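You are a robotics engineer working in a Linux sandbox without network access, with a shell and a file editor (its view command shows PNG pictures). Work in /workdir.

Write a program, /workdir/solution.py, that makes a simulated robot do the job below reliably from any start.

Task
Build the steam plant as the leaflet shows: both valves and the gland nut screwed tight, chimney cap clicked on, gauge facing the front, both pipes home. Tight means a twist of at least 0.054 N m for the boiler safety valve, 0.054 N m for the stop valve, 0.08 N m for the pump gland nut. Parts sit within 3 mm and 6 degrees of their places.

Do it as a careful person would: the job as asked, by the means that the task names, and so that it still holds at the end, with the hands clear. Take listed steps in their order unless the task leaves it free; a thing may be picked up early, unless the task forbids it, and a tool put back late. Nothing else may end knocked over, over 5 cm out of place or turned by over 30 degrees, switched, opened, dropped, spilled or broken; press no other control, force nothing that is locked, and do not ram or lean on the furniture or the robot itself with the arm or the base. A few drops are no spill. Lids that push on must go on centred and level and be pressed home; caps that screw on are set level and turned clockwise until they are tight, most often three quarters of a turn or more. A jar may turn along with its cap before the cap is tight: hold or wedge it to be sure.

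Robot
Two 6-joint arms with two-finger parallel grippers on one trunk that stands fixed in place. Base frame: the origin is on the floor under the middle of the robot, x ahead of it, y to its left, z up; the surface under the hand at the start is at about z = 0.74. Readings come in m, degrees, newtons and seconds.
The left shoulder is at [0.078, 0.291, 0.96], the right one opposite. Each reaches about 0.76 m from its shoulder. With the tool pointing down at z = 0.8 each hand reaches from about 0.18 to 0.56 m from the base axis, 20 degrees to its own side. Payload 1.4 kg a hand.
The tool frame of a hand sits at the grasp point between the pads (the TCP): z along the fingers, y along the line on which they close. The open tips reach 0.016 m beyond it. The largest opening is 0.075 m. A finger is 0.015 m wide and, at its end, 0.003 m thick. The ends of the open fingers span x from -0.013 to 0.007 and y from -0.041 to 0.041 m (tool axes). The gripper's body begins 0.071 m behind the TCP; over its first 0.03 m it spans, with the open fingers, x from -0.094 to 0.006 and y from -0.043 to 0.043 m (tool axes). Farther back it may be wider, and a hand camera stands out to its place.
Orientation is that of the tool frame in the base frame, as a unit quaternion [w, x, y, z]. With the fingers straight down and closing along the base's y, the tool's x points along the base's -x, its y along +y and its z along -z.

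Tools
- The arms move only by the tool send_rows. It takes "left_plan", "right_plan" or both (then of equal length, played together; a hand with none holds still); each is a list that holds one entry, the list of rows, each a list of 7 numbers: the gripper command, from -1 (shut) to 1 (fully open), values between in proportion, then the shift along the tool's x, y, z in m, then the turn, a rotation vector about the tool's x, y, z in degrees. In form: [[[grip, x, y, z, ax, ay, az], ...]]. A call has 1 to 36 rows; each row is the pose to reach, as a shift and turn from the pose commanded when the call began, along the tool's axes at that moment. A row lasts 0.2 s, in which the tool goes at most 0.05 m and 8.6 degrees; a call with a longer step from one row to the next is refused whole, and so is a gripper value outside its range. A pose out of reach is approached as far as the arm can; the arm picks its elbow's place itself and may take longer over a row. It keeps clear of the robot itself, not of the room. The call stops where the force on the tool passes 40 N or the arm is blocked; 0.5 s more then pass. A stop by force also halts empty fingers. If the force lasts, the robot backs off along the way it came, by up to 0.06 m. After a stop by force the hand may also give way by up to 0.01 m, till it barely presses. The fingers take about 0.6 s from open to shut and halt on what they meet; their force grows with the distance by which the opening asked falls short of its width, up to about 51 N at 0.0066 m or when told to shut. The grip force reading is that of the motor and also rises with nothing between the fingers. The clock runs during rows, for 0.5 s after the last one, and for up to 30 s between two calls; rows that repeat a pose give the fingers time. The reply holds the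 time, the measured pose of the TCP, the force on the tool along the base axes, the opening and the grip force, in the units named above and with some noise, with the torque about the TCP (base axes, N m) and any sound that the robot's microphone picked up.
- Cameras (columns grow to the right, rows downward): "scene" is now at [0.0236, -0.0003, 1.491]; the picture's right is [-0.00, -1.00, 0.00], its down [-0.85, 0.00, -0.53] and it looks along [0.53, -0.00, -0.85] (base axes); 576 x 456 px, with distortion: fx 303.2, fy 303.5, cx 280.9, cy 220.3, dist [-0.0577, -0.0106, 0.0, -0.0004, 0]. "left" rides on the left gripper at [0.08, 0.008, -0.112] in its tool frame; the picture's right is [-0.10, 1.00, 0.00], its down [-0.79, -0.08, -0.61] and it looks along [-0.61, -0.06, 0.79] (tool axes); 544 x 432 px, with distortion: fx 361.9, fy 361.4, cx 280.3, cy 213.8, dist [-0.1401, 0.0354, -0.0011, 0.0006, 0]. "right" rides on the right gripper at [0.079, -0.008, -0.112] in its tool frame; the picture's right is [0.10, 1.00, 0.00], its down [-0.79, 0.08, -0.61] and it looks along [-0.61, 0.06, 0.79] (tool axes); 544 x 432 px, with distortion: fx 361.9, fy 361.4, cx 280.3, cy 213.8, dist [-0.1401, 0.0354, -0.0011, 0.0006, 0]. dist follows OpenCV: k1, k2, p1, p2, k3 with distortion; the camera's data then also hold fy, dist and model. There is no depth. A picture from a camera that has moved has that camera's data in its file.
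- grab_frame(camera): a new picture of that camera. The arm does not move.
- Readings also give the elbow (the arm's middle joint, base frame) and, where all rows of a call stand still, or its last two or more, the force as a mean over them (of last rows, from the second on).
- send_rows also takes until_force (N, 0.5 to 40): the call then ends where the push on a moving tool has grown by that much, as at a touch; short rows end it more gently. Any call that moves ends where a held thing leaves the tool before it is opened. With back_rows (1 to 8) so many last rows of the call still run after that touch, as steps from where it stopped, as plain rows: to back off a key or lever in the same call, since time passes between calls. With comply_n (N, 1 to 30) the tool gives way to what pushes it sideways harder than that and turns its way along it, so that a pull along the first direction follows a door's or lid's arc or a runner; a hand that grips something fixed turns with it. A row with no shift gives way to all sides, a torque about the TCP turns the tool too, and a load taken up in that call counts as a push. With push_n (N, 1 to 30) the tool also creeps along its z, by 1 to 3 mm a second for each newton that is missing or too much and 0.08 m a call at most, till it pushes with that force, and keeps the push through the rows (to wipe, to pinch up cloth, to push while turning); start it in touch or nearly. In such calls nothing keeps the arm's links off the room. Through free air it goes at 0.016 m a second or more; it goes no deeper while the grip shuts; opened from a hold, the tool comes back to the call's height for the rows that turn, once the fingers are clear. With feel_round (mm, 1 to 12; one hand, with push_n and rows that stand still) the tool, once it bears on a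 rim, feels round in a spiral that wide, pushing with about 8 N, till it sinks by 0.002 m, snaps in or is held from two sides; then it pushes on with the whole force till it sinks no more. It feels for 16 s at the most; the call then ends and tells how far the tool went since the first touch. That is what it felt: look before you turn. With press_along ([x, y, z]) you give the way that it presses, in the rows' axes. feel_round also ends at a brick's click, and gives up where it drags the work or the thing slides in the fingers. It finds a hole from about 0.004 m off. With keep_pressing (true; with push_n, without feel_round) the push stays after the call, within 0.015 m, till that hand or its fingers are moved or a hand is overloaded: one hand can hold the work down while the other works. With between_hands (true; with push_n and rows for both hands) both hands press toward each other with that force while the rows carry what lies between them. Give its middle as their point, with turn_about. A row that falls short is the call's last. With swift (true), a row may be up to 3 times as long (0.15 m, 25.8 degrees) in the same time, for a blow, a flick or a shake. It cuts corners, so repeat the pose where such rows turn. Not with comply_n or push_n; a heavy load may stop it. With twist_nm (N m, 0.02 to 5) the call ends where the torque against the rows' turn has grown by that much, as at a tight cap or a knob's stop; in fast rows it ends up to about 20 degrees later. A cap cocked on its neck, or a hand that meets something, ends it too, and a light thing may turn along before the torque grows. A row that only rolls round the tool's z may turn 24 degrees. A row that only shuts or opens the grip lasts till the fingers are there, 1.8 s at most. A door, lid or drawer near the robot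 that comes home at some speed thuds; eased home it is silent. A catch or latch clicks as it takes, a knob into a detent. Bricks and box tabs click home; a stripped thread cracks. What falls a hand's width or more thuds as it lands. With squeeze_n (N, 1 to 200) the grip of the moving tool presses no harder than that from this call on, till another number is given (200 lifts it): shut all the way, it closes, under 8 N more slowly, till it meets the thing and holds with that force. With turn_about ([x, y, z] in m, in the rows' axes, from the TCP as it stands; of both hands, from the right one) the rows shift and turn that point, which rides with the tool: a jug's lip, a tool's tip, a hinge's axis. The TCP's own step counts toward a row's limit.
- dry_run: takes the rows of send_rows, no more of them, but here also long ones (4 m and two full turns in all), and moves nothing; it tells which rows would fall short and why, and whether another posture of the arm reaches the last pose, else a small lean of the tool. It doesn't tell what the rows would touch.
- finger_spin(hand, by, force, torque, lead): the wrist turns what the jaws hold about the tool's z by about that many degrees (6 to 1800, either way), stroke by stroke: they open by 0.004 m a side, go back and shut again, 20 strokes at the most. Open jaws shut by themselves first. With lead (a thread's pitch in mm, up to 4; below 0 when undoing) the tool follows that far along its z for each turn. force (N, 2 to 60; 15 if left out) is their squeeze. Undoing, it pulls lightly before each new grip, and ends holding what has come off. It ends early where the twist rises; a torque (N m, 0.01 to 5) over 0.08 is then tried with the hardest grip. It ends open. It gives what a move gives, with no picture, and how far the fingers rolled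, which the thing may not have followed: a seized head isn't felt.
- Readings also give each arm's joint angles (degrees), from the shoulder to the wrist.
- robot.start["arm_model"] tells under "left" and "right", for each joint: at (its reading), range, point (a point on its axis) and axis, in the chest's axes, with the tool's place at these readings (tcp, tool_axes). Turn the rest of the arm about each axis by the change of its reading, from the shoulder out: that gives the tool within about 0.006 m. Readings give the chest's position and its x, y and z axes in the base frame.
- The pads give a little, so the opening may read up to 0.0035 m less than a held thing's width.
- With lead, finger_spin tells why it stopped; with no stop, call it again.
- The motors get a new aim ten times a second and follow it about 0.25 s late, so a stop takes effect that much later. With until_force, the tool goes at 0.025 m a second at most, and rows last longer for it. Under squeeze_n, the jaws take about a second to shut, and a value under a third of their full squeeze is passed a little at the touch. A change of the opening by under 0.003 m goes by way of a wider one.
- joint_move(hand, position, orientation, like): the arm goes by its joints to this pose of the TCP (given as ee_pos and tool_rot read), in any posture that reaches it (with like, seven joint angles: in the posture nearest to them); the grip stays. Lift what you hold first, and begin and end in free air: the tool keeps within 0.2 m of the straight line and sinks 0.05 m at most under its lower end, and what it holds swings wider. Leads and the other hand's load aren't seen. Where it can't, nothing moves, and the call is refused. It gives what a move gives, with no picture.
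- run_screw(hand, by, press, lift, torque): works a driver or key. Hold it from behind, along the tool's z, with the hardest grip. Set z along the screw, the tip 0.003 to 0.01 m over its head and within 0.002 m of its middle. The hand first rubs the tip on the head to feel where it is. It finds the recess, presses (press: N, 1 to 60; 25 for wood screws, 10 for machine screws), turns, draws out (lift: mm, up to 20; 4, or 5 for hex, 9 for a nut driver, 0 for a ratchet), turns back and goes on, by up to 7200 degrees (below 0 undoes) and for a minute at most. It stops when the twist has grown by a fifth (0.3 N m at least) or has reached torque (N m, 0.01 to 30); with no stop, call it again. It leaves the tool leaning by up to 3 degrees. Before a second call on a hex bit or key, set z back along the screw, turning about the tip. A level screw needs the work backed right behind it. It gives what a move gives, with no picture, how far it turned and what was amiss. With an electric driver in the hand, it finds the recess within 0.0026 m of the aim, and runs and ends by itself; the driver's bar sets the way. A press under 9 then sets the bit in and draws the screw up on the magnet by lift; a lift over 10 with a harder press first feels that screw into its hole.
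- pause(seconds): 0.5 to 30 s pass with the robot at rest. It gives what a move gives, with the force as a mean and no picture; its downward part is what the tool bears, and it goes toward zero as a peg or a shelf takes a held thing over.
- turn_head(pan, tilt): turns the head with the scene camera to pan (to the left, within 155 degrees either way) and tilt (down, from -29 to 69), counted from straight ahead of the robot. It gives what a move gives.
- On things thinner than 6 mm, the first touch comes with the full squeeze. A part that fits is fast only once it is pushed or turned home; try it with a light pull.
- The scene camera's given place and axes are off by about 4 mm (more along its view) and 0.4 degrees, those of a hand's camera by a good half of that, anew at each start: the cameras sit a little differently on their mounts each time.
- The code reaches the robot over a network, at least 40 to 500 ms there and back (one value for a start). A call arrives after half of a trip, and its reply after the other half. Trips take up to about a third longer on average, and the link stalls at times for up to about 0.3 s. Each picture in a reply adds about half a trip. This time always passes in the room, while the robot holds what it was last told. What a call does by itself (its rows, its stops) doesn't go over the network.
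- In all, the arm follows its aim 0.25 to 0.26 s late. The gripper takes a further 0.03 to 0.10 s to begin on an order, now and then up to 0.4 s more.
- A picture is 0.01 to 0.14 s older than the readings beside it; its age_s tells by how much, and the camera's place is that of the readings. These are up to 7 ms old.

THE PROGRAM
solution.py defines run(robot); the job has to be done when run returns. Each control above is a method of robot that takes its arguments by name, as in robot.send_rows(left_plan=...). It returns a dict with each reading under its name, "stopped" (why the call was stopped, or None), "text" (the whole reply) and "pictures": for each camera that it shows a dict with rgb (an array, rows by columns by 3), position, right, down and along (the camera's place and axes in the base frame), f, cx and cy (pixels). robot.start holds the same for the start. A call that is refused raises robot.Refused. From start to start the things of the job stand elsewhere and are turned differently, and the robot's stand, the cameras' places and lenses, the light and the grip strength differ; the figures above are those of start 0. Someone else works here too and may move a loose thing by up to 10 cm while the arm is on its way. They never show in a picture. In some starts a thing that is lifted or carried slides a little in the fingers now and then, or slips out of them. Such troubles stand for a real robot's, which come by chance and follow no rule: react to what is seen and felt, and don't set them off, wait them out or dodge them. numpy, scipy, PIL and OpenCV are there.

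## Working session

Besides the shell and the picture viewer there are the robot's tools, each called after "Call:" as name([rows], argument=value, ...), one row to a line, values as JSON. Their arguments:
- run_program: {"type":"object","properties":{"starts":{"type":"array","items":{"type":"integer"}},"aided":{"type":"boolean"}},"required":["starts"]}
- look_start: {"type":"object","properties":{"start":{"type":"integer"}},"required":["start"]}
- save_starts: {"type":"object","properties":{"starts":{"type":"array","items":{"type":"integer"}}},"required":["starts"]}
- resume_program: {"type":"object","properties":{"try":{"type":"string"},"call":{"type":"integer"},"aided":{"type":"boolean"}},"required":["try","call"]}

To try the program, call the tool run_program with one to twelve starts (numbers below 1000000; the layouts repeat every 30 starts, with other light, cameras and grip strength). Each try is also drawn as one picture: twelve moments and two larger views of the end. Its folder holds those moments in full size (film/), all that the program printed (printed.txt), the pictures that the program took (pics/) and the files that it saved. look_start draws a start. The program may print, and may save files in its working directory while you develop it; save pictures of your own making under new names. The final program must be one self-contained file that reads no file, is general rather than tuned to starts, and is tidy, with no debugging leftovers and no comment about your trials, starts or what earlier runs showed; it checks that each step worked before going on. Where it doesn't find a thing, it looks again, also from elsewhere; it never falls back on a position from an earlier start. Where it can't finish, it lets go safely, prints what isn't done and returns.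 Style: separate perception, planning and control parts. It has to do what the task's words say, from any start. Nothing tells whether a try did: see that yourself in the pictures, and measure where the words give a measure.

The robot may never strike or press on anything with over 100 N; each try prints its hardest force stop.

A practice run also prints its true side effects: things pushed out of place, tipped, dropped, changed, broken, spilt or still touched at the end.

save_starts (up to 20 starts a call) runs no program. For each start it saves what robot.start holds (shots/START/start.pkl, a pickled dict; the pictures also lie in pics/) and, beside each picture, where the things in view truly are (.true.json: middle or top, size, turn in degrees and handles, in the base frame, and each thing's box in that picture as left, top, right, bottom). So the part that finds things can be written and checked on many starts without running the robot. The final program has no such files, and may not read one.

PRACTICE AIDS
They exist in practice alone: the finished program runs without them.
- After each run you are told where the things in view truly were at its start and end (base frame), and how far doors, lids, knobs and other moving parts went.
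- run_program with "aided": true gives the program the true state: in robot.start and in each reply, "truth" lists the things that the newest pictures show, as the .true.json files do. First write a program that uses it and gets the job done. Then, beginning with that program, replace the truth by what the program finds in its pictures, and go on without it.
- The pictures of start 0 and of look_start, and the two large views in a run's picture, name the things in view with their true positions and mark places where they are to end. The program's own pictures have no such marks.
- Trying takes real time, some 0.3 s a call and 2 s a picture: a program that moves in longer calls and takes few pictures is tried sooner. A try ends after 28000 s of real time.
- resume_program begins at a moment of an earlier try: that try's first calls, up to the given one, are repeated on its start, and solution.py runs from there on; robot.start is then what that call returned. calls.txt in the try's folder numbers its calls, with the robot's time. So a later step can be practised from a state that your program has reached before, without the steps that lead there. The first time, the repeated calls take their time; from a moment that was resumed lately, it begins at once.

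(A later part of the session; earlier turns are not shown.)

```bash
cd /workdir; cat src/40_hand.py src/42_pilot.py
```

```text
# =============================================================================
# Control: one arm
# =============================================================================

ROW_SHIFT, ROW_TURN, MOST_ROWS = 45 * MM, 8 * DEG, 36
STIFFNESS = np.array([80.0, 80, 80, 10, 10, 10])
FRICTION = np.array([0.17, 0.45, 0.3, 0.23, 0.23, 0.23]) * DEG
NIMBLENESS = np.array([0.1, 0.01, 0.5, 1, 1, 0])
THINNEST = 3.4 * MM
POSE_SCATTER = np.diag(np.r_[np.full(3, 0.6 * MM), np.full(3, 0.15 * DEG)] ** 2)


class Trouble(Exception):
    """A step did not go as planned."""


class Blocked(Trouble):
    """An arm did not get where it was sent."""


class Lost(Trouble):
    """A part is not where it was thought to be."""


class Unseen(Trouble):
    """The pictures do not show how a part lies in the jaws."""


def straight(start, goal, step=5 * MM):
    """Poses along a straight line, without the first."""
    twist = twist_between(start, goal)
    count = int(max(np.linalg.norm(twist[:3]) / step, np.linalg.norm(twist[3:]) / (4 * DEG))) + 1
    return np.array([start @ twist_to_pose(twist * (i + 1) / count) for i in range(count)])


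class Hand:
    """Moves one arm and keeps track of its aim, its true pose and its load."""

    def __init__(self, rig, side):
        self.rig, self.side = rig, side
        self.model = ArmModel(side, rig.robot.start)
        self.optics = rig.robot.start["pictures"][side]
        self.frame = Frame(np.eye(4))
        self.correction = np.eye(4)
        self.load, self.load_width = None, 0.0
        self.asked, self.astray = WIDEST, False
        self.read(rig.robot.start)
        self.aim, self.lead, self.lead_samples = self.angles, np.zeros(6), 0

    def read(self, reply):
        self.angles, self.readings = self.model.read_angles(reply), reply[self.side + "_joint angles"]
        self.opening = reply[self.side + "_finger_gap"]
        self.frame.local = self.correction @ self.model.tool(self.angles)

    @property
    def pose(self):
        return self.frame.local

    def solve(self, poses):
        return self.model.solve(inverse(self.correction) @ poses)

    def anchor(self, view):
        """Takes the tool's pose from a picture that its camera has just taken."""
        self.frame.local = view.tool.world
        self.correction = self.pose @ inverse(self.model.tool(self.angles))

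    def bodies(self):
        return arm_bodies(self.model, self.angles, self.opening)

    def cloud(self, opening=None):
        """Points on the gripper and its load, in the tool frame."""
        points = gripper_cloud(self.model, max(self.opening, opening or 0))
        if self.load:
            points = np.vstack([points, carry(self.load.local, thinned(self.load.shape.skin, 5 * MM))])
        return points

    def send(self, aims, opening=None, **options):
        """Plays motor angles as rows, with further rows between those that lie too far apart."""
        self.asked = self.asked if opening is None else float(np.clip(opening, 0, WIDEST))
        aims = np.vstack([self.aim, aims])
        counts = np.int32(self.row_shares(aims) / 1.05) + 1
        aims = np.vstack([np.linspace(a, b, count + 1)[1:] for a, b, count in zip(aims, aims[1:], counts)])
        for first in range(0, len(aims), MOST_ROWS):
            batch = aims[first:first + MOST_ROWS]
            origin = forward(self.model.base, self.aim)[0]
            rows = [[2 * self.asked / WIDEST - 1,
                     *(twist_between(origin, tool) / [1, 1, 1, DEG, DEG, DEG]).tolist()]
                    for tool in forward(self.model.base, batch)[0]]
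            reply = self.rig.call("send_rows", **{self.side + "_plan": [rows]}, **options)
            self.aim = batch[-1]
            if reply["stopped"] or "out of reach" in reply["text"]:
                self.reset_aim()
            if reply["stopped"] or abs(self.aim - batch[-1]).max() > 3 * DEG:
                raise Blocked(f"the {self.side} arm fell short: {reply['stopped'] or 'out of reach'}")

    def reset_aim(self):
        """Aims the arm at where it is: rows count from the last aim, which a stop leaves unknown."""
        self.aim, self.astray = self.angles, True
        tool = forward(self.model.base, self.aim)[0]
        with contextlib.suppress(Trouble):
            self.rig.call("joint_move", hand=self.side, position=tool[:3, 3].tolist(), like=self.readings,
                          orientation=np.roll(Rotation.from_matrix(tool[:3, :3]).as_quat(), 1).tolist())
            self.astray = False

    def row_shares(self, path):
        """What share of the longest row each step of a path takes."""
        tools = forward(self.model.base, path)[0]
        shifts = np.linalg.norm(np.diff(tools[:, :3, 3], axis=0), axis=1)
        turns = np.arccos(np.clip(((tools[1:, :3, :3] * tools[:-1, :3, :3]).sum((1, 2)) - 1) / 2, -1, 1))
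        return np.maximum(shifts / ROW_SHIFT, turns / ROW_TURN)

    def paced(self, path, pace):
        """Rows along a path of motor angles, eased in and out, at a share of the top speed."""
        fine = fine_path(np.vstack([self.aim, path]), 2 * DEG)
        cost = np.r_[0, np.cumsum(self.row_shares(fine) + 1e-9)] / pace
        speeds = np.ones(int(cost[-1] + 2))
        speeds[[0, -1]] = 0.5
        marks = np.cumsum(speeds) * cost[-1] / speeds.sum()
        return np.transpose([np.interp(marks, cost, joint) for joint in fine.T])

    def follow(self, path, pace, opening=None):
        """Goes along motor angles through free air, aiming ahead by what load and friction hold back."""
        path = np.vstack([self.angles, path])
        drag = FRICTION * np.tanh((path[-1] - path[max(len(path) - 5, 0)]) / (0.3 * DEG))
        aims = np.clip(path[1:] + self.lead + drag, self.model.low - [0, 0, 8 * DEG, 0, 0, 0], self.model.high)
        self.send(self.paced(aims, pace), opening)
        if self.load and self.asked == 0:
            self.lead_samples = min(self.lead_samples + 1, 4)
            self.lead = self.lead + (self.aim - self.angles - drag - self.lead) / self.lead_samples

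    def travel(self, path, pace=1.0, opening=None):
        if self.astray:
            self.reset_aim()
        self.correction, self.lead_samples = np.eye(4), 0
        self.follow(path, pace, opening)

    def reaches(self, goal):
        return self.model.leeway(self.solve(goal)) > -DEG

    def head_for(self, goal, pace=0.4):
        """Goes straight toward a pose, as far as the arm can."""
        self.follow(self.solve(straight(self.pose, goal)), pace)

    def move(self, goal, pace=0.4):
        if not self.reaches(goal):
            raise Trouble(f"the {self.side} arm does not reach")
        self.head_for(goal, pace)

    def settle(self, goal, within, point=(0, 0, 0), tries=4):
        """Nudges the joints of least friction till a point that rides with the tool is near its goal."""
        for _ in range(tries):
            miss = carry(goal, point) - carry(self.pose, point)
            if np.linalg.norm(miss * [1, 1, 0.7]) < within:
                break
            levers = self.levers(point)
            step = NIMBLENESS * (levers @ np.linalg.solve(levers.T * NIMBLENESS @ levers + 1e-4 * np.eye(3), miss))
            strain = (self.aim - self.angles - self.lead).clip(-FRICTION, FRICTION)
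            slack = (np.sign(step) * FRICTION - strain) * np.tanh(abs(step) / (0.1 * DEG))
            self.send([self.aim + step.clip(-1.5 * DEG, 1.5 * DEG) + 0.8 * slack] * 2)

    def bear(self, poses, forces, point):
        """Goes through poses, one a row, with a point of the tool bearing down."""
        self.send(self.solve(poses) + self.lead + np.outer(forces, self.levers(point) @ -UP / STIFFNESS))

    def relax(self):
        """Takes all force off the tool."""
        self.lead, self.lead_samples = np.zeros(6), 0
        self.send(self.paced([self.angles], 0.5))

    def grip(self, opening, squeeze=200):
        self.send([self.aim], opening, squeeze_n=squeeze)

    @property
    def is_empty(self):
        return self.opening < THINNEST

    def holds(self, width):
        return not self.is_empty and -5 * MM < self.opening - width < 2.5 * MM

    def levers(self, point):
        """How a point that rides with the tool moves as each joint turns."""
        tool, places, axes = forward(self.model.base, self.angles)
        return cross(axes, carry(tool, point) - places[:-1])

    def look(self):
        """A picture from the hand's camera, placed by the readings."""
        picture = self.rig.call("grab_frame", camera=self.side)["pictures"][self.side]
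        return self.view_of(picture)

    def view_of(self, picture):
        place, jacobian, spread = self.model.expect(lambda error: self.model.camera(self.angles, error))
        view = View(picture, place).loosen(np.linalg.inv(spread + POSE_SCATTER))
        view.learn = lambda *outcome: self.model.learn(jacobian, *outcome)
        view.tool = Frame(inverse(self.model.camera_mount()), view)
        view.screens = gripper_bodies(view.tool, self.opening) + self.rig.other(self).bodies()
        return view

    def find_mount(self):
        """Measures how the camera sits on the gripper, from the outline of the open fingers."""
        tool = Frame(np.eye(4))
        mount, jacobian, before = self.model.expect(self.model.camera_mount)
        view = View(self.optics, mount, tool).loosen(np.linalg.inv(before))
        bodies = gripper_bodies(tool, self.opening)
        pairs = [(view, body) for body in bodies if body.name == "finger"]
        _, (after,) = fit(pairs, [view], bodies, (8, 5, 3, 2, 1, 0.7))
        self.model.learn(jacobian, before, twist_between(mount, view.local), after)


class Rig:
    """The link to the robot."""

    def __init__(self, robot):
        self.robot = robot
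        self.hands = [Hand(self, side) for side in ("left", "right")]
        self.clicks = 0

    def other(self, hand):
        return self.hands[hand is self.hands[0]]

    def call(self, name, **arguments):
        try:
            reply = getattr(self.robot, name)(**arguments)
        except self.robot.Refused as refusal:
            raise Trouble(f"{name} was refused: {refusal}") from refusal
        if "left_ee_pos" in reply:
            self.clicks += any(sound in reply["text"].partition("heard:")[2] for sound in ("snap", "click"))
            for hand in self.hands:
                hand.read(reply)
        return reply

    def overview(self, pan, tilt):
        """A picture from the head camera."""
        self.call("turn_head", pan=pan, tilt=tilt)
        picture = self.call("grab_frame", camera="scene")["pictures"]["scene"]
        view = View(picture, camera_pose(picture)).loosen(information(5 * MM, 0.5 * DEG))
        view.screens = [body for hand in self.hands for body in hand.bodies()]
        return view

# =============================================================================
# Control: moving about and looking
# =============================================================================

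# Poses of the left tool (x, y, z, heading, pitch); the right one mirrors them.
PARK = (0.22, 0.5, 1.02, 50, 10)
SURVEY = [(0.25, 0.36, 0.98, 15, -5), (0.24, 0.12, 0.97, -45, -5), (0.30, 0.20, 1.0, -20, 12),
          (0.44, 0.14, 0.98, -30, 22), (0.40, 0.17, 0.97, 50, 12), (0.46, 0.38, 1.0, 10, 22),
          (0.37, 0.50, 0.97, -65, 10)]
WORK_AREA = (0.2, -0.62), (0.86, 0.7)
SEARCH_ORDER = ("boiler", "firebox", "tank", "pump", "wide pipe", "narrow pipe", "lid", "chimney", "ram",
                "gauge", "burner", "strainer", "cap", "gland nut", "stop valve", "safety valve")
LEAST_SIGHT = 0.42
WIDE_WAYS, NARROW_WAYS = ((1, 0), (0.55, 0), (1, 60)), ((0.55, 200), (0.28, 400))
SEAT_SHIFT, SEAT_TURN = 2.3 * MM, 4 * DEG


def posture(hand, spot):
    x, y, z, yaw, pitch = spot
    sign = 1 if hand.side == "left" else -1
    return hand.model.solve(pose(tool_rotation(sign * yaw * DEG, pitch * DEG), (x, sign * y, z)))


class Pilot:
    """Takes the arms from place to place, clear of the scene and of each other."""

    def __init__(self, rig, scene):
        self.rig, self.scene = rig, scene

    def space(self):
        return Space(self.scene, [hand.load for hand in self.rig.hands])

    def try_go(self, hand, goal, opening=None, ways=WIDE_WAYS):
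        other, space = self.rig.other(hand), self.space()
        if arm_gap(hand.model, goal, other.model, other.angles) < ARM_GAP / 2:
            return False
        for berth, detours in ways:
            path = plan_path(space, hand.model, hand.angles, goal, hand.cloud(opening),
                             other.model, other.angles, berth, detours)
            if path is not None:
                with contextlib.suppress(Blocked):
                    hand.travel(path, np.sqrt(berth) * (0.7 if hand.load else 1.0), opening)
                    return True
                break
        return False

    def go(self, hand, goal, opening=None):
        """Gets to a posture, if need be with the other arm parked and by a narrow way."""
        other = self.rig.other(hand)
        if not self.try_go(hand, goal, opening):
            self.try_go(other, posture(other, PARK))
            if not self.try_go(hand, goal, opening, WIDE_WAYS + NARROW_WAYS):
                raise Trouble(f"no clear path for the {hand.side} arm")

    def make_room(self, hand, tools):
        """Parks the other arm if it is near any of the poses that a hand is about to take."""
        other = self.rig.other(hand)
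        if arm_gap(hand.model, hand.model.solve(tools), other.model, other.angles).min() < 1.5 * ARM_GAP:
            self.park(other)

    def park(self, hand):
        self.go(hand, posture(hand, PARK))

    def post(self, hand, marks, hiding, other_path=(), eyes=(), slope=30 * DEG):
        """Brings a hand to where its camera shows the marks. Returns whether it got there."""
        other = self.rig.other(hand)
        goal = plan_view(self.space(), hand, marks, hiding, other.model, [other.angles, *other_path],
                         eyes, slope)
        return goal is not None and self.try_go(hand, goal, WIDEST)


class Watcher:
    """Takes the pictures that keep the scene true."""

    def __init__(self, pilot):
        self.pilot, self.rig, self.scene = pilot, pilot.rig, pilot.scene
        self.doubted = []

    def look(self, hand):
        view = hand.look()
        if self.scene.register(view):
            hand.anchor(view)
        return view

    def survey(self):
        """Pictures of the whole table, from both hands and the head."""
        views = []
        for hand in self.rig.hands:
            for spot in SURVEY:
                if self.pilot.try_go(hand, posture(hand, spot), 0):
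                    views.append(self.look(hand))
            self.pilot.park(hand)
        for pan in (20, -20):
            views.append(self.rig.overview(pan, 50))
            self.scene.register(views[-1])
        return views

    def find_parts(self, names, views, area=WORK_AREA):
        for name in names:
            self.scene.parts.pop(name, None)
        finder = Finder(self.scene, views, *area)
        phantoms = [one for one, other in itertools.combinations(self.doubted, 2)
                    if one.name == other.name in names and np.linalg.norm(one.middle - other.middle) < 15 * MM]
        for body in [*self.scene.parts.values(), *phantoms]:
            finder.exclude(body)
        for name in sorted(names, key=SEARCH_ORDER.index):
            body = finder.find(KINDS[name])
            if body:
                self.scene.parts[name] = body
                finder.exclude(body)

    def refit(self, body, views):
        """Fits a part that stands on the plant to pictures, and rates it."""
        body.loosen_about(body.local[:3, 3], information(2.5 * MM, 4 * DEG))
        outlines, _ = fit([(view, body) for view in views], [body],
                          [other for other in self.scene.bodies() if other.name != body.name])
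        body.quality = edge_support(outlines.values())

    def sight(self, hand, body, earlier=()):
        """Refits a resting part in a new picture, which is returned."""
        view = self.look(hand)
        views = [view, *earlier]
        if self.scene.near_seat(body):
            self.refit(body, views)
        else:
            found = Judge(self.scene, views).follow(body)
            body.local, body.quality = found.local, found.quality
        if body.quality < LEAST_SIGHT:
            self.doubted.append(copy.copy(body))
            raise Lost(f"the {body.name} is not where it was")
        return view

    def find_in_hand(self, body, views, slack):
        """Fits a held part to pictures; if it looks wrong, tries how it may have slid or swung."""
        expected, down = body.local, -views[0].tool.world[2, :3] * [1, 0, 1]
        info = information(slack * np.array([1.5, 0.8, 1.5]) * MM, slack * np.array([1.5, 3, 2]) * DEG)
        trials = []
        for drop, swing in itertools.product((0, 6 * MM, 12 * MM), np.array([0, 12, -12, 25, -25]) * DEG):
            body.local = shift(*(drop * down)) @ turn(Y_AXIS, swing, (0, 0, 8 * MM)) @ expected
            body.loosen_about(np.zeros(3), info)
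            outlines, _ = fit([(view, body) for view in views], [body], self.scene.bodies(), (6, 4, 2, 1))
            trials.append((edge_support(outlines.values()) + 0.14 * (not trials), body.local, body.prior))
            if trials[0][0] > 0.72:
                break
        _, body.local, body.prior = max(trials, key=lambda trial: trial[0])

    def measure(self, hand, observer, base=None, slack=1.0):
        """Fits the hand's load, the hand and the part's base to pictures from the hands."""
        body, views = hand.load, [self.look(eye) for eye in (hand, observer) if eye]
        body.parent = views[0].tool
        self.find_in_hand(body, views, slack)
        free = [body, *views]
        if base in self.scene.seated:
            free.append(base.loosen(information(0.5 * MM, 0.5 * DEG), KINDS[base.name].seat_pose))
        pairs = [(view, body) for view in views] + [p for view in views for p in self.scene.landmarks(view)]
        outlines, _ = fit(pairs, free, self.scene.bodies(), (1.5, 1, 0.7))
        hand.anchor(views[0])
        body.parent = hand.frame
        body.quality = edge_support(outlines[view, body] for view in views)
        return views

    def shows_seated(self, kind, views):
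        """Whether pictures show a part on its seat. It is left at the pose that they show."""
        body = self.scene.parts[kind.name]
        trials = [Body(kind.name, kind.shape, place)
                  for place in (self.scene.seat_like(kind, body.world), body.world)]
        for trial in trials:
            self.refit(trial, views)
        best = trials[trials[1].quality > trials[0].quality + 0.03]
        self.scene.detach(body)
        body.local, body.quality = best.local, best.quality
        miss = twist_between(self.scene.seat_like(kind, body.world), body.world)
        return (body.quality > LEAST_SIGHT and np.linalg.norm(miss[:3]) < SEAT_SHIFT
                and np.linalg.norm(miss[3:]) < SEAT_TURN)

    def close_ups(self, kind):
        """Pictures of a part's seat from two sides."""
        marks = carry(self.scene.seat_of(kind), thinned(kind.shape.skin, 8 * MM))
        marks = marks[marks[:, 2] > marks[:, 2].max() - 15 * MM] if kind.well else marks
        hiding, views = self.scene.bodies([self.scene.parts.get(kind.name)]), []
        for hand in self.rig.hands * 2:
            if len(views) < 2 and self.pilot.post(hand, marks, hiding, eyes=[view.world[:3, 3] for view in views],
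                                                  slope=(70 if kind.well else 35) * DEG):
                views.append(self.look(hand))
        return views

    def look_around(self, spot):
        """Pictures of the table around a spot, from both hands and the head."""
        around = np.arange(12) * np.pi / 6
        marks = np.c_[spot[:2] + 0.1 * np.c_[np.cos(around), np.sin(around)], np.full(12, BOARD_TOP + 0.02)]
        views = []
        for hand in sorted(self.rig.hands, key=lambda hand: -hand.model.base[1, 3] * spot[1])[::-1]:
            for slope in 75 * DEG, 45 * DEG:
                eyes = [view.world[:3, 3] for view in views]
                if self.pilot.post(hand, marks, self.scene.seated, eyes=eyes, slope=slope):
                    views.append(self.look(hand))
            self.pilot.park(hand)
        views.append(self.rig.overview(heading(spot) / DEG, 50))
        self.scene.register(views[-1])
        return views

    def find_again(self, kind):
        """Looks for a part around where it last was, then on its seat, then all over the table."""
        name, parts = kind.name, self.scene.parts
        last, views = parts.get(name), []
        if last:
            spot = last.middle
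            views = self.look_around(spot)
            self.find_parts([name], views, (spot[:2] - 0.16, spot[:2] + 0.16))
        quality = parts[name].quality if name in parts else 0
        if last and self.scene.near_seat(last) and quality < 0.8:
            parts[name] = last
            if self.shows_seated(kind, self.close_ups(kind)) and self.scene.is_fast(kind):
                self.scene.attach(kind)
            if self.scene.is_seated(kind) or last.quality > max(quality, LEAST_QUALITY):
                return
        if quality < SURE_QUALITY or parts[name] is last:
            self.find_parts([name], self.survey() + views)
        if name not in parts:
            self.doubted = []
            raise Lost(f"the {name} is nowhere to be seen")
```

```bash
cd /workdir; cat src/50_job.py src/16_kinds.py src/26_scene.py
```

```text
# =============================================================================
# The job
# =============================================================================

MOST_LEGS, MOST_DEAD_ENDS = 14, 3


def first_look(rig):
    """Parks the arms out of the head's sight and finds the board."""
    for hand in rig.hands:
        hand.find_mount()
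        hand.travel([posture(hand, PARK)], opening=0)
    for pan, tilt in (0, 54), (10, 46), (-10, 62):
        scene = Scene.from_overview(rig.overview(pan, tilt))
        if scene:
            return scene
    raise Trouble("the bedplate was not found")


@contextlib.contextmanager
def tolerated():
    """Reports trouble in a step that the job can go on without."""
    try:
        yield
    except Trouble as trouble:
        print(f"trouble: {trouble}")


class Builder:
    """Fits the parts in the leaflet's order, and gets over what goes wrong on the way."""

    def __init__(self, rig):
        self.rig, self.scene = rig, first_look(rig)
        self.pilot = Pilot(rig, self.scene)
        self.watcher = Watcher(self.pilot)

    def router(self, kind, barred=()):
        return Router(self.scene, self.rig.hands, kind, barred)

    def carry_out(self, kind, leg, barred):
        """Makes a transfer. If it fails, the hand draws back and the grasp is barred."""
        transfer = Transfer(self.watcher, kind, leg)
        try:
            transfer.run()
        except Trouble as trouble:
            if transfer.attempted is not None:
                barred.append((leg.hand, transfer.attempted))
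            with tolerated():
                transfer.abandon(isinstance(trouble, Lost))
            raise

    def lay_down(self):
        """Empties the hands onto the board."""
        for body in [hand.load for hand in self.rig.hands if hand.load]:
            kind, barred = KINDS[body.name], []
            for _ in range(3):
                leg = body.parent and self.router(kind, barred).way_down(body)
                with tolerated():
                    if leg:
                        self.carry_out(kind, leg, barred)

    def stage(self, kind):
        """Moves a part aside early if the plant will stand in the way when its turn comes."""
        body, future = self.scene.parts.get(kind.name), self.scene.foreseen(kind)
        if body and not Router(future, self.rig.hands, kind).first_leg(future.parts[kind.name]):
            leg = self.router(kind).first_leg(body, future)
            if leg:
                with tolerated():
                    self.carry_out(kind, leg, [])
                self.lay_down()

    def next_leg(self, kind, barred, lost):
        if lost:
            self.lay_down()
            self.watcher.find_again(kind)
        if self.scene.is_seated(kind):
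            return None
        leg = self.router(kind, barred).first_leg(self.scene.parts[kind.name])
        if leg is None:
            raise Lost(f"there is no way to take the {kind.name} to its seat")
        return leg

    def fit(self, kind):
        """Brings one part to its seat, in as many transfers as it takes."""
        barred, lost, dead_ends = [], kind.name not in self.scene.parts, 0
        for _ in range(MOST_LEGS):
            leg = None
            try:
                leg = self.next_leg(kind, barred, lost)
                lost = False
                if leg:
                    self.carry_out(kind, leg, barred)
            except Trouble as trouble:
                print(f"trouble: {trouble}")
                lost, dead_ends = lost or isinstance(trouble, (Lost, Unseen)), dead_ends + (leg is None)
            if self.scene.is_seated(kind):
                return
            if dead_ends == MOST_DEAD_ENDS:
                break
        raise Trouble(f"the {kind.name} could not be fitted")

    def prepare(self):
        self.watcher.find_parts(list(KINDS), self.watcher.survey())
        for kind in KINDS.values():
            self.stage(kind)

    def build(self):
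        self.prepare()
        for kind in KINDS.values():
            self.fit(kind)

    def finish(self):
        """Lets go, draws the arms back and returns the names of the parts that are not fitted."""
        self.lay_down()
        for hand in self.rig.hands:
            with tolerated():
                self.pilot.park(hand)
        return [name for name, kind in KINDS.items() if not self.scene.is_seated(kind)]


def run(robot):
    missing = list(KINDS)
    with tolerated():
        builder = Builder(Rig(robot))
        with tolerated():
            builder.build()
        missing = builder.finish()
    print(f"not fitted: {', '.join(missing)}" if missing else "the steam plant is built")

# =============================================================================
# The plant: its parts, where they sit and where they may be gripped
# =============================================================================

ROUND = 0


@dataclass
class Grip:
    """A section that the jaws may close on, across its axis (mm, degrees).

    Its middle lies at front along the tool's x and at depth along its z. A spin of 0 closes
    along the part's y, one of 90 along its x; without spins, any will do."""
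    at: tuple
    width: float
    depth: float
    spins: tuple = None
    axis: tuple = (0, 0, 1)
    cost: float = 0.0
    front: float = -2.0


@dataclass
class Kind:
    """A part: it sits on its base at seat, and is engaged over the last entry mm of its way down.

    It is pressed home with so many newtons, or screwed down by thread mm. In a well that many mm
    deep the jaws may let go up to shy mm above the seat, and open by only play mm."""
    name: str
    shape: Shape
    symmetry: int
    base: str
    seat: tuple
    entry: float
    grips: list
    stands: bool = True
    press: float = 5.0
    clicks: bool = False
    thread: float = 0.0
    well: float = 0.0
    shy: float = 0.0
    play: float = 6.0

    @property
    def seat_pose(self):
        return pose(at=np.array(self.seat) * MM)

    @property
    def rim(self):
        """The height over the seat from which the part is free to move aside."""
        return max(self.entry, self.well) * MM

    @property
    def is_fastener(self):
        return self.clicks or self.thread > 0

    @property
    def twins(self):
        """The turns about its own axis that leave the part looking the same."""
        count = self.symmetry or 1
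        return [turn(UP, 2 * np.pi * i / count) for i in range(count)]


ACROSS_X, ACROSS_Y = (90, 270), (0, 180)


def pipe_grips(half_span, top):
    return [Grip((0, 0, top - 2.9), 5.8, 6, axis=(1, 0, 0)),
            Grip((0, 0, top - 20), 2 * half_span + 5.8, 6, ACROSS_X, cost=0.5)]


KINDS = {kind.name: kind for kind in [
    Kind("burner", burner_shape(), ROUND, "bedplate", (-95.2, 0, 8), 7,
         [Grip((0, 0, 12.5), 33.8, 10)]),
    Kind("firebox", firebox_shape(), 2, "bedplate", (-95.2, 0, 8), 7,
         [Grip((0, 0, 30), 56.4, 3)]),
    Kind("boiler", boiler_shape(), 1, "firebox", (0, 0, 45.1), 6.9,
         [Grip((0, 0, 68), 56.2, 2), Grip((0, 0, 46), 56.2, 2)]),
    Kind("safety valve", safety_valve_shape(), ROUND, "boiler", (-19.4, 0, 90.8), 5.6,
         [Grip((0, 0, 23), 15.6, 9)], stands=False, thread=3),
    Kind("stop valve", stop_valve_shape(), ROUND, "boiler", (19.6, 0, 89.9), 7.2,
         [Grip((0, 0, 25.5), 15.6, 9)], thread=3),
    Kind("gauge", gauge_shape(), 1, "boiler", (0, -36.8, 67.4), 9.7,
         [Grip((0, 0, 39.4), 31, 7, ACROSS_X), Grip((0, 0, 42), 13.5, 7, ACROSS_Y),
          Grip((0, 0, 39.4), 31, 10, axis=(0, 1, 0), cost=1.5), Grip((0, 0, 15), 11.6, 10, cost=2.5)],
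         stands=False),
    Kind("chimney", chimney_shape(), ROUND, "boiler", (0, 0, 87.6), 12.2,
         [Grip((0, 0, 56), 18.2, 6)]),
    Kind("cap", cap_shape(), ROUND, "chimney", (0, 0, 66.9), 7.6,
         [Grip((0, 0, 12), 27.8, 10)], press=12, clicks=True),
    Kind("tank", tank_shape(), 1, "bedplate", (98.3, 0, 8), 7,
         [Grip((0, 0, 42), 49.6, 3), Grip((-7.4, 0, 42), 64.4, 3, ACROSS_X, cost=0.5)]),
    Kind("pump", pump_shape(), 2, "bedplate", (11.1, 0, 8), 7,
         [Grip((0, 0, 48), 53.4, 3, ACROSS_X), Grip((0, 0, 54), 18.8, 5, ACROSS_Y),
          Grip((20, 0, 52), 13.4, 10, cost=2.5), Grip((-20, 0, 52), 13.4, 10, cost=2.5)]),
    Kind("strainer", strainer_shape(), ROUND, "tank", (0, 0, 4), 12,
         [Grip((0, 0, 37), 18, 10), Grip((0, 0, 37), 18, 12, cost=1.0, front=2), Grip((0, 0, 26), 18, 6)],
         well=54, shy=8, play=3),
    Kind("gland nut", nut_shape(), ROUND, "pump", (0, 0, 65.8), 6.6,
         [Grip((0, 0, 12), 23.4, 10)], thread=3),
    Kind("lid", lid_shape(), ROUND, "tank", (0, 0, 51.3), 6.9,
         [Grip((0, 0, 25), 13.8, 11)]),
    Kind("ram", ram_shape(), ROUND, "pump", (0, 0, 30), 51.6,
         [Grip((0, 0, 76), 22.2, 8), Grip((0, 0, 56), 9.6, 10, cost=1.0)], stands=False),
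    Kind("wide pipe", wide_pipe_shape(), 2, "bedplate", (-33.1, 0, 61), 8.7,
         pipe_grips(24.1, 59.7), stands=False),
    Kind("narrow pipe", narrow_pipe_shape(), 2, "bedplate", (48.25, 0, 60.5), 9,
         pipe_grips(17, 47.6), stands=False),
]}


def resting_poses(kind):
    """The ways the part may rest on a level floor at the origin, upright first."""
    shape = kind.shape
    centre = shape.skin.mean(0)
    hull = ConvexHull(shape.hull - centre)
    normals, heights = hull.equations[:, :3], -hull.equations[:, 3]
    around = np.arange(8) * np.pi / 4
    nudges = unit(np.c_[0.15 * np.cos(around), 0.15 * np.sin(around), np.ones(8)])
    downs = [-UP]
    for down in normals[np.argsort(heights)]:
        if kind.symmetry == ROUND:
            down = np.array([np.hypot(*down[:2]), 0, down[2]])
        if max(carry(twin, down) @ other for other in downs for twin in kind.twins) < 0.93:
            lifts = (hull.points @ basis(down) @ np.vstack([UP, nudges]).T).max(0)
            if lifts[1:].min() > lifts[0] - 0.06 * MM:
                downs.append(down)
    poses = []
    for down in downs:
        rot = align(down, -UP)
        poses.append(pose(rot, np.r_[-(rot @ shape.middle)[:2], -(shape.hull @ rot[2]).min()]))
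    return poses


def turned_poses(kind, rest, step):
    """A resting pose at all headings that differ."""
    order = 1 if abs(rest[2, 2]) < 0.99 else kind.symmetry
    headings = np.arange(0, 2 * np.pi / order - 1e-6, step) if order else [0]
    return [turn(UP, angle) @ rest for angle in headings]

# =============================================================================
# Perception: the scene
# =============================================================================

TABLE_HEIGHT = 0.74
BOARD_TOP = TABLE_HEIGHT + 9 * MM
BOARD, BEDPLATE, LEAFLET = board_shape(), bedplate_shape(), leaflet_shape()
HOLDER, CUP = holder_shape(), cup_shape()
BEDPLATE_ON_BOARD = shift(0.3 * MM, 35.5 * MM, 9 * MM)
LEAFLET_BY_BOARD = shift(y=0.23)
HOLDERS_ON_BOARD = {"gauge": [(-64.6, -99.6)], "wide pipe": [(-8.7, -99.8), (39.4, -99.8)],
                    "narrow pipe": [(93.4, -99.8), (127.5, -99.8)], "safety valve": [(-200, -30.5)],
                    "ram": [(190.5, 115.3)]}


def find_bedplate(view):
    """The pose of the red patch that is most like the bedplate in size."""
    red, green, blue = np.moveaxis(np.float32(view.image), 2, 0)
    mask = np.uint8((red > 1.9 * green) & (red > 1.6 * blue) & (red > 30))
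    mask = cv2.morphologyEx(mask, cv2.MORPH_OPEN, np.ones((3, 3)))
    size, level = (BEDPLATE.high - BEDPLATE.low)[:2], BOARD_TOP + 7 * MM
    best, least = None, 0.08
    for contour in cv2.findContours(mask, cv2.RETR_EXTERNAL, cv2.CHAIN_APPROX_NONE)[0]:
        corners = np.float32(view.on_level(contour[:, 0], level)[:, :2])
        centre, sides, angle = cv2.minAreaRect(corners)
        miss = abs(np.sort(sides)[::-1] - size).sum()
        if miss < least:
            yaw = (angle * DEG + (np.pi / 2 if sides[0] < sides[1] else 0)) % np.pi - np.pi
            best, least = pose(rotation(UP * yaw), (*centre, BOARD_TOP)), miss
    return best


class Scene:
    """The board with what is fixed to it, the leaflet, and the parts as last seen."""

    def __init__(self, bedplate_pose):
        self.board = Body("board", BOARD, bedplate_pose @ inverse(BEDPLATE_ON_BOARD))
        self.bedplate = Body("bedplate", BEDPLATE, BEDPLATE_ON_BOARD, self.board)
        self.leaflet = Body("leaflet", LEAFLET, LEAFLET_BY_BOARD, self.board)
        self.holders = [Body("holder", CUP if name == "ram" else HOLDER,
                             shift(x * MM, y * MM, 9 * MM), self.board)
                        for name, places in HOLDERS_ON_BOARD.items() for x, y in places]
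        self.table = None
        self.parts, self.seated, self.fastened = {}, [], set()

    @classmethod
    def from_overview(cls, view):
        place = find_bedplate(view)
        if place is None:
            return None
        scene = cls(place)
        scene.board.loosen(information([0.02, 0.02, 1e-5], [1e-5, 1e-5, 5 * DEG]))
        pairs = [(view, scene.board), (view, scene.bedplate)]
        outlines, _ = fit(pairs, [view, scene.board])
        if outlines[pairs[1]].support() < 0.4:
            return None
        scene.find_leaflet(view)
        scene.find_table(view)
        return scene

    def find_leaflet(self, view):
        """Slides the leaflet's outline over the picture, at a few headings, and fits the best."""
        trials = []
        for yaw in np.arange(-12, 13, 3) * DEG:
            self.leaflet.local = LEAFLET_BY_BOARD @ turn(UP, yaw)
            outline = Outline(view, self.leaflet)
            score = outline.slide(50, 2)
            foot = self.leaflet.world[:3, 3]
            step = view.on_level(view.project(foot) + best_shift(score), TABLE_HEIGHT)[0] - foot
            trials.append((score.max(), inverse(self.board.world) @ shift(*step) @ self.leaflet.world))
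        self.leaflet.local = max(trials, key=lambda trial: trial[0])[1]
        self.leaflet.loosen(information([0.02, 0.02, 1e-5], [1e-5, 1e-5, 3 * DEG]))
        fit([(view, self.leaflet)], [self.leaflet], spreads=(3, 2, 1))
        view.forget()

    def find_table(self, view):
        """The outline of the wooden top around the board."""
        wood = likelihood(tones(view.image) - self.mat_tone(view), *TONES[TABLE]) > 30
        wood = cv2.morphologyEx(np.uint8(wood), cv2.MORPH_OPEN, np.ones((5, 5)))
        places = [carry(self.board.world, BOARD.hull * 1.2)]
        for contour in cv2.findContours(wood, cv2.RETR_EXTERNAL, cv2.CHAIN_APPROX_SIMPLE)[0]:
            rim = view.on_level(contour[:, 0], TABLE_HEIGHT)
            if self.inset(rim, self.board).max() > -0.05:
                places.append(rim)
        self.table = ConvexHull(np.vstack(places)[:, :2]).equations

    def off_table(self, places):
        """How far beyond the table's rim the places lie."""
        return (places[..., :2] @ self.table[:, :2].T + self.table[:, 2]).max(-1)

    def table_pixels(self, view):
        """The mask of pixels that have the table behind them."""
        pixels = np.stack(np.meshgrid(*(np.arange(4, size, 8) for size in view.size)), -1)
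        mask = self.off_table(view.on_level(pixels.reshape(-1, 2), TABLE_HEIGHT)) < 0
        return cv2.resize(np.uint8(mask.reshape(pixels.shape[:2])), tuple(view.size))

    def mat_tone(self, view):
        """The board's colour in a picture, by which the other colours are judged."""
        spots = carry(self.board.world, BOARD.skin[BOARD.skin_normal[:, 2] > 0.9])
        spots = spots[view.sees(spots, [self.bedplate])]
        if len(spots) < 15:
            return tones(USUAL_MAT)
        return tones(np.median(view.sample(view.project(spots)[None])[0], 0))

    def ground(self, places, ramp=1e-4):
        """The height of the table, the board or the bedplate under places."""
        height = np.full(places.shape[:-1], TABLE_HEIGHT)
        for body, thickness in (self.board, 9 * MM), (self.bedplate, 8 * MM):
            height += thickness * np.clip(0.5 + self.inset(places, body) / ramp, 0, 1)
        return height

    def in_holder(self, name):
        """The pose of a part that stands in the holder made for it."""
        middle = np.mean(HOLDERS_ON_BOARD[name], 0) * MM
        return self.board.world @ shift(*middle, 12 * MM)

    def base_of(self, kind):
        return self.bedplate if kind.base == "bedplate" else self.parts[kind.base]

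    def seat_of(self, kind):
        return self.base_of(kind).world @ kind.seat_pose

    def seat_like(self, kind, place):
        """Of the poses that put a part on its seat, the one nearest to a place."""
        seat = self.seat_of(kind)
        if kind.symmetry == ROUND:
            return spun_like(seat, place)
        return max((seat @ twin for twin in kind.twins), key=lambda twin: twin[:3, 0] @ place[:3, 0])

    def near_seat(self, body):
        kind = KINDS[body.name]
        if kind.base in KINDS and not self.is_seated(KINDS[kind.base]):
            return False
        offset = (body.world - self.seat_of(kind))[:3, 3]
        return np.hypot(*offset[:2]) < 10 * MM and offset[2] > -5 * MM

    def is_captive(self, body):
        """Whether a part may have caught on its thread or catch, and must not be lifted."""
        kind = KINDS[body.name]
        return (kind.is_fastener and body.parent is None and self.near_seat(body) and body.world[2, 2] > 0.99
                and (body.world - self.seat_of(kind))[2, 3] < (kind.entry - 1.5) * MM)

    def is_fast(self, kind):
        return not kind.is_fastener or kind.name in self.fastened

    def is_seated(self, kind):
        return self.parts.get(kind.name) in self.seated

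    def attach(self, kind):
        """Notes that a part is on its seat."""
        body = self.parts[kind.name]
        body.parent, body.local = self.base_of(kind), kind.seat_pose
        self.seated.append(body)

    def detach(self, body):
        """Notes that a part stands where it is by itself."""
        body.local, body.parent = body.world, None
        if body in self.seated:
            self.seated.remove(body)

    def foreseen(self, kind):
        """The scene as it will be when a part's turn comes."""
        scene = copy.copy(self)
        scene.parts, scene.seated = {name: copy.copy(body) for name, body in self.parts.items()}, []
        for earlier in itertools.takewhile(lambda other: other is not kind, KINDS.values()):
            scene.parts[earlier.name] = Body(earlier.name, earlier.shape, np.eye(4))
            scene.attach(earlier)
        return scene

    def holder_under(self, point):
        return next((holder for holder in self.holders
                     if np.linalg.norm((point - holder.middle)[:2]) < 7 * MM), None)

    def lift_for(self, body):
        """How far a part must rise to come free of where it rests."""
        if self.near_seat(body):
            return 15 * MM + KINDS[body.name].rim
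        points = carry(body.world, body.shape.hull)
        holder = self.holder_under(points[points[:, 2].argmin()])
        return 15 * MM + (holder.shape.high[2] if holder else 0)

    def set_down(self, shape, place):
        """A pose raised or lowered till the part rests on the ground or in a holder."""
        points = carry(place, shape.skin if place[2, 2] < 0.999 else shape.hull)
        lowest = points[points[:, 2].argmin()]
        if self.holder_under(lowest):
            return shift(z=BOARD_TOP + 3 * MM - lowest[2]) @ place
        return shift(z=(self.ground(points) - points[:, 2]).max()) @ place

    @staticmethod
    def inset(places, body):
        """How far inside a plate's rim the places lie."""
        local = (places[..., :2] - body.world[:2, 3]) @ body.world[:2, :2]
        return (body.shape.high[:2] - abs(local)).min(-1)

    @property
    def fixtures(self):
        return [self.board, self.bedplate] + self.holders

    def bodies(self, without=()):
        return [body for body in self.fixtures + list(self.parts.values()) if body not in without]

    def landmarks(self, view):
        return [(view, body) for body in self.fixtures + self.seated if view.may_show(body)]

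    def register(self, view):
        """Finds the camera's true pose from the landmarks. Returns whether they bear it out."""
        pairs, others = self.landmarks(view), self.bodies()
        before = np.linalg.inv(view.info)
        doubt = view.focal[0] * np.sqrt(np.diag(before)[[3, 4]].max() + np.diag(before)[:2].max() / 0.1)
        if doubt > 3:
            self.aim_roughly(view, pairs, int(min(4 * doubt, MAP_MARGIN)))
        spreads = (6, 4, 2, 1, 0.7) if doubt > 3 else (2.5, 1, 0.7)
        outlines, (after,) = fit(pairs, [view], others, spreads)
        counts = np.array([len(outline) for outline in outlines.values()])
        correction = twist_between(view.prior, view.local)
        good = (counts.sum() > 60 and correction @ view.info @ correction < 45
                and np.average([o.support() for o in outlines.values()], weights=counts) > 0.4)
        if good:
            view.learn(before, correction, after)
            view.loosen(np.linalg.inv(after))
        else:
            view.local = view.prior.copy()
        return good

    def aim_roughly(self, view, pairs, reach):
        """Turns the camera by the shift of the picture that best lays the edges onto it."""
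        outlines = [Outline(*pair, self.bodies(), spacing=3) for pair in pairs]
        scores = [outline.slide(reach, 3) for outline in outlines if len(outline)]
        if scores:
            right, down = best_shift(sum(scores)) / view.focal
            view.local = view.local @ pose(rotation([down, -right, 0]))
        view.forget()
```

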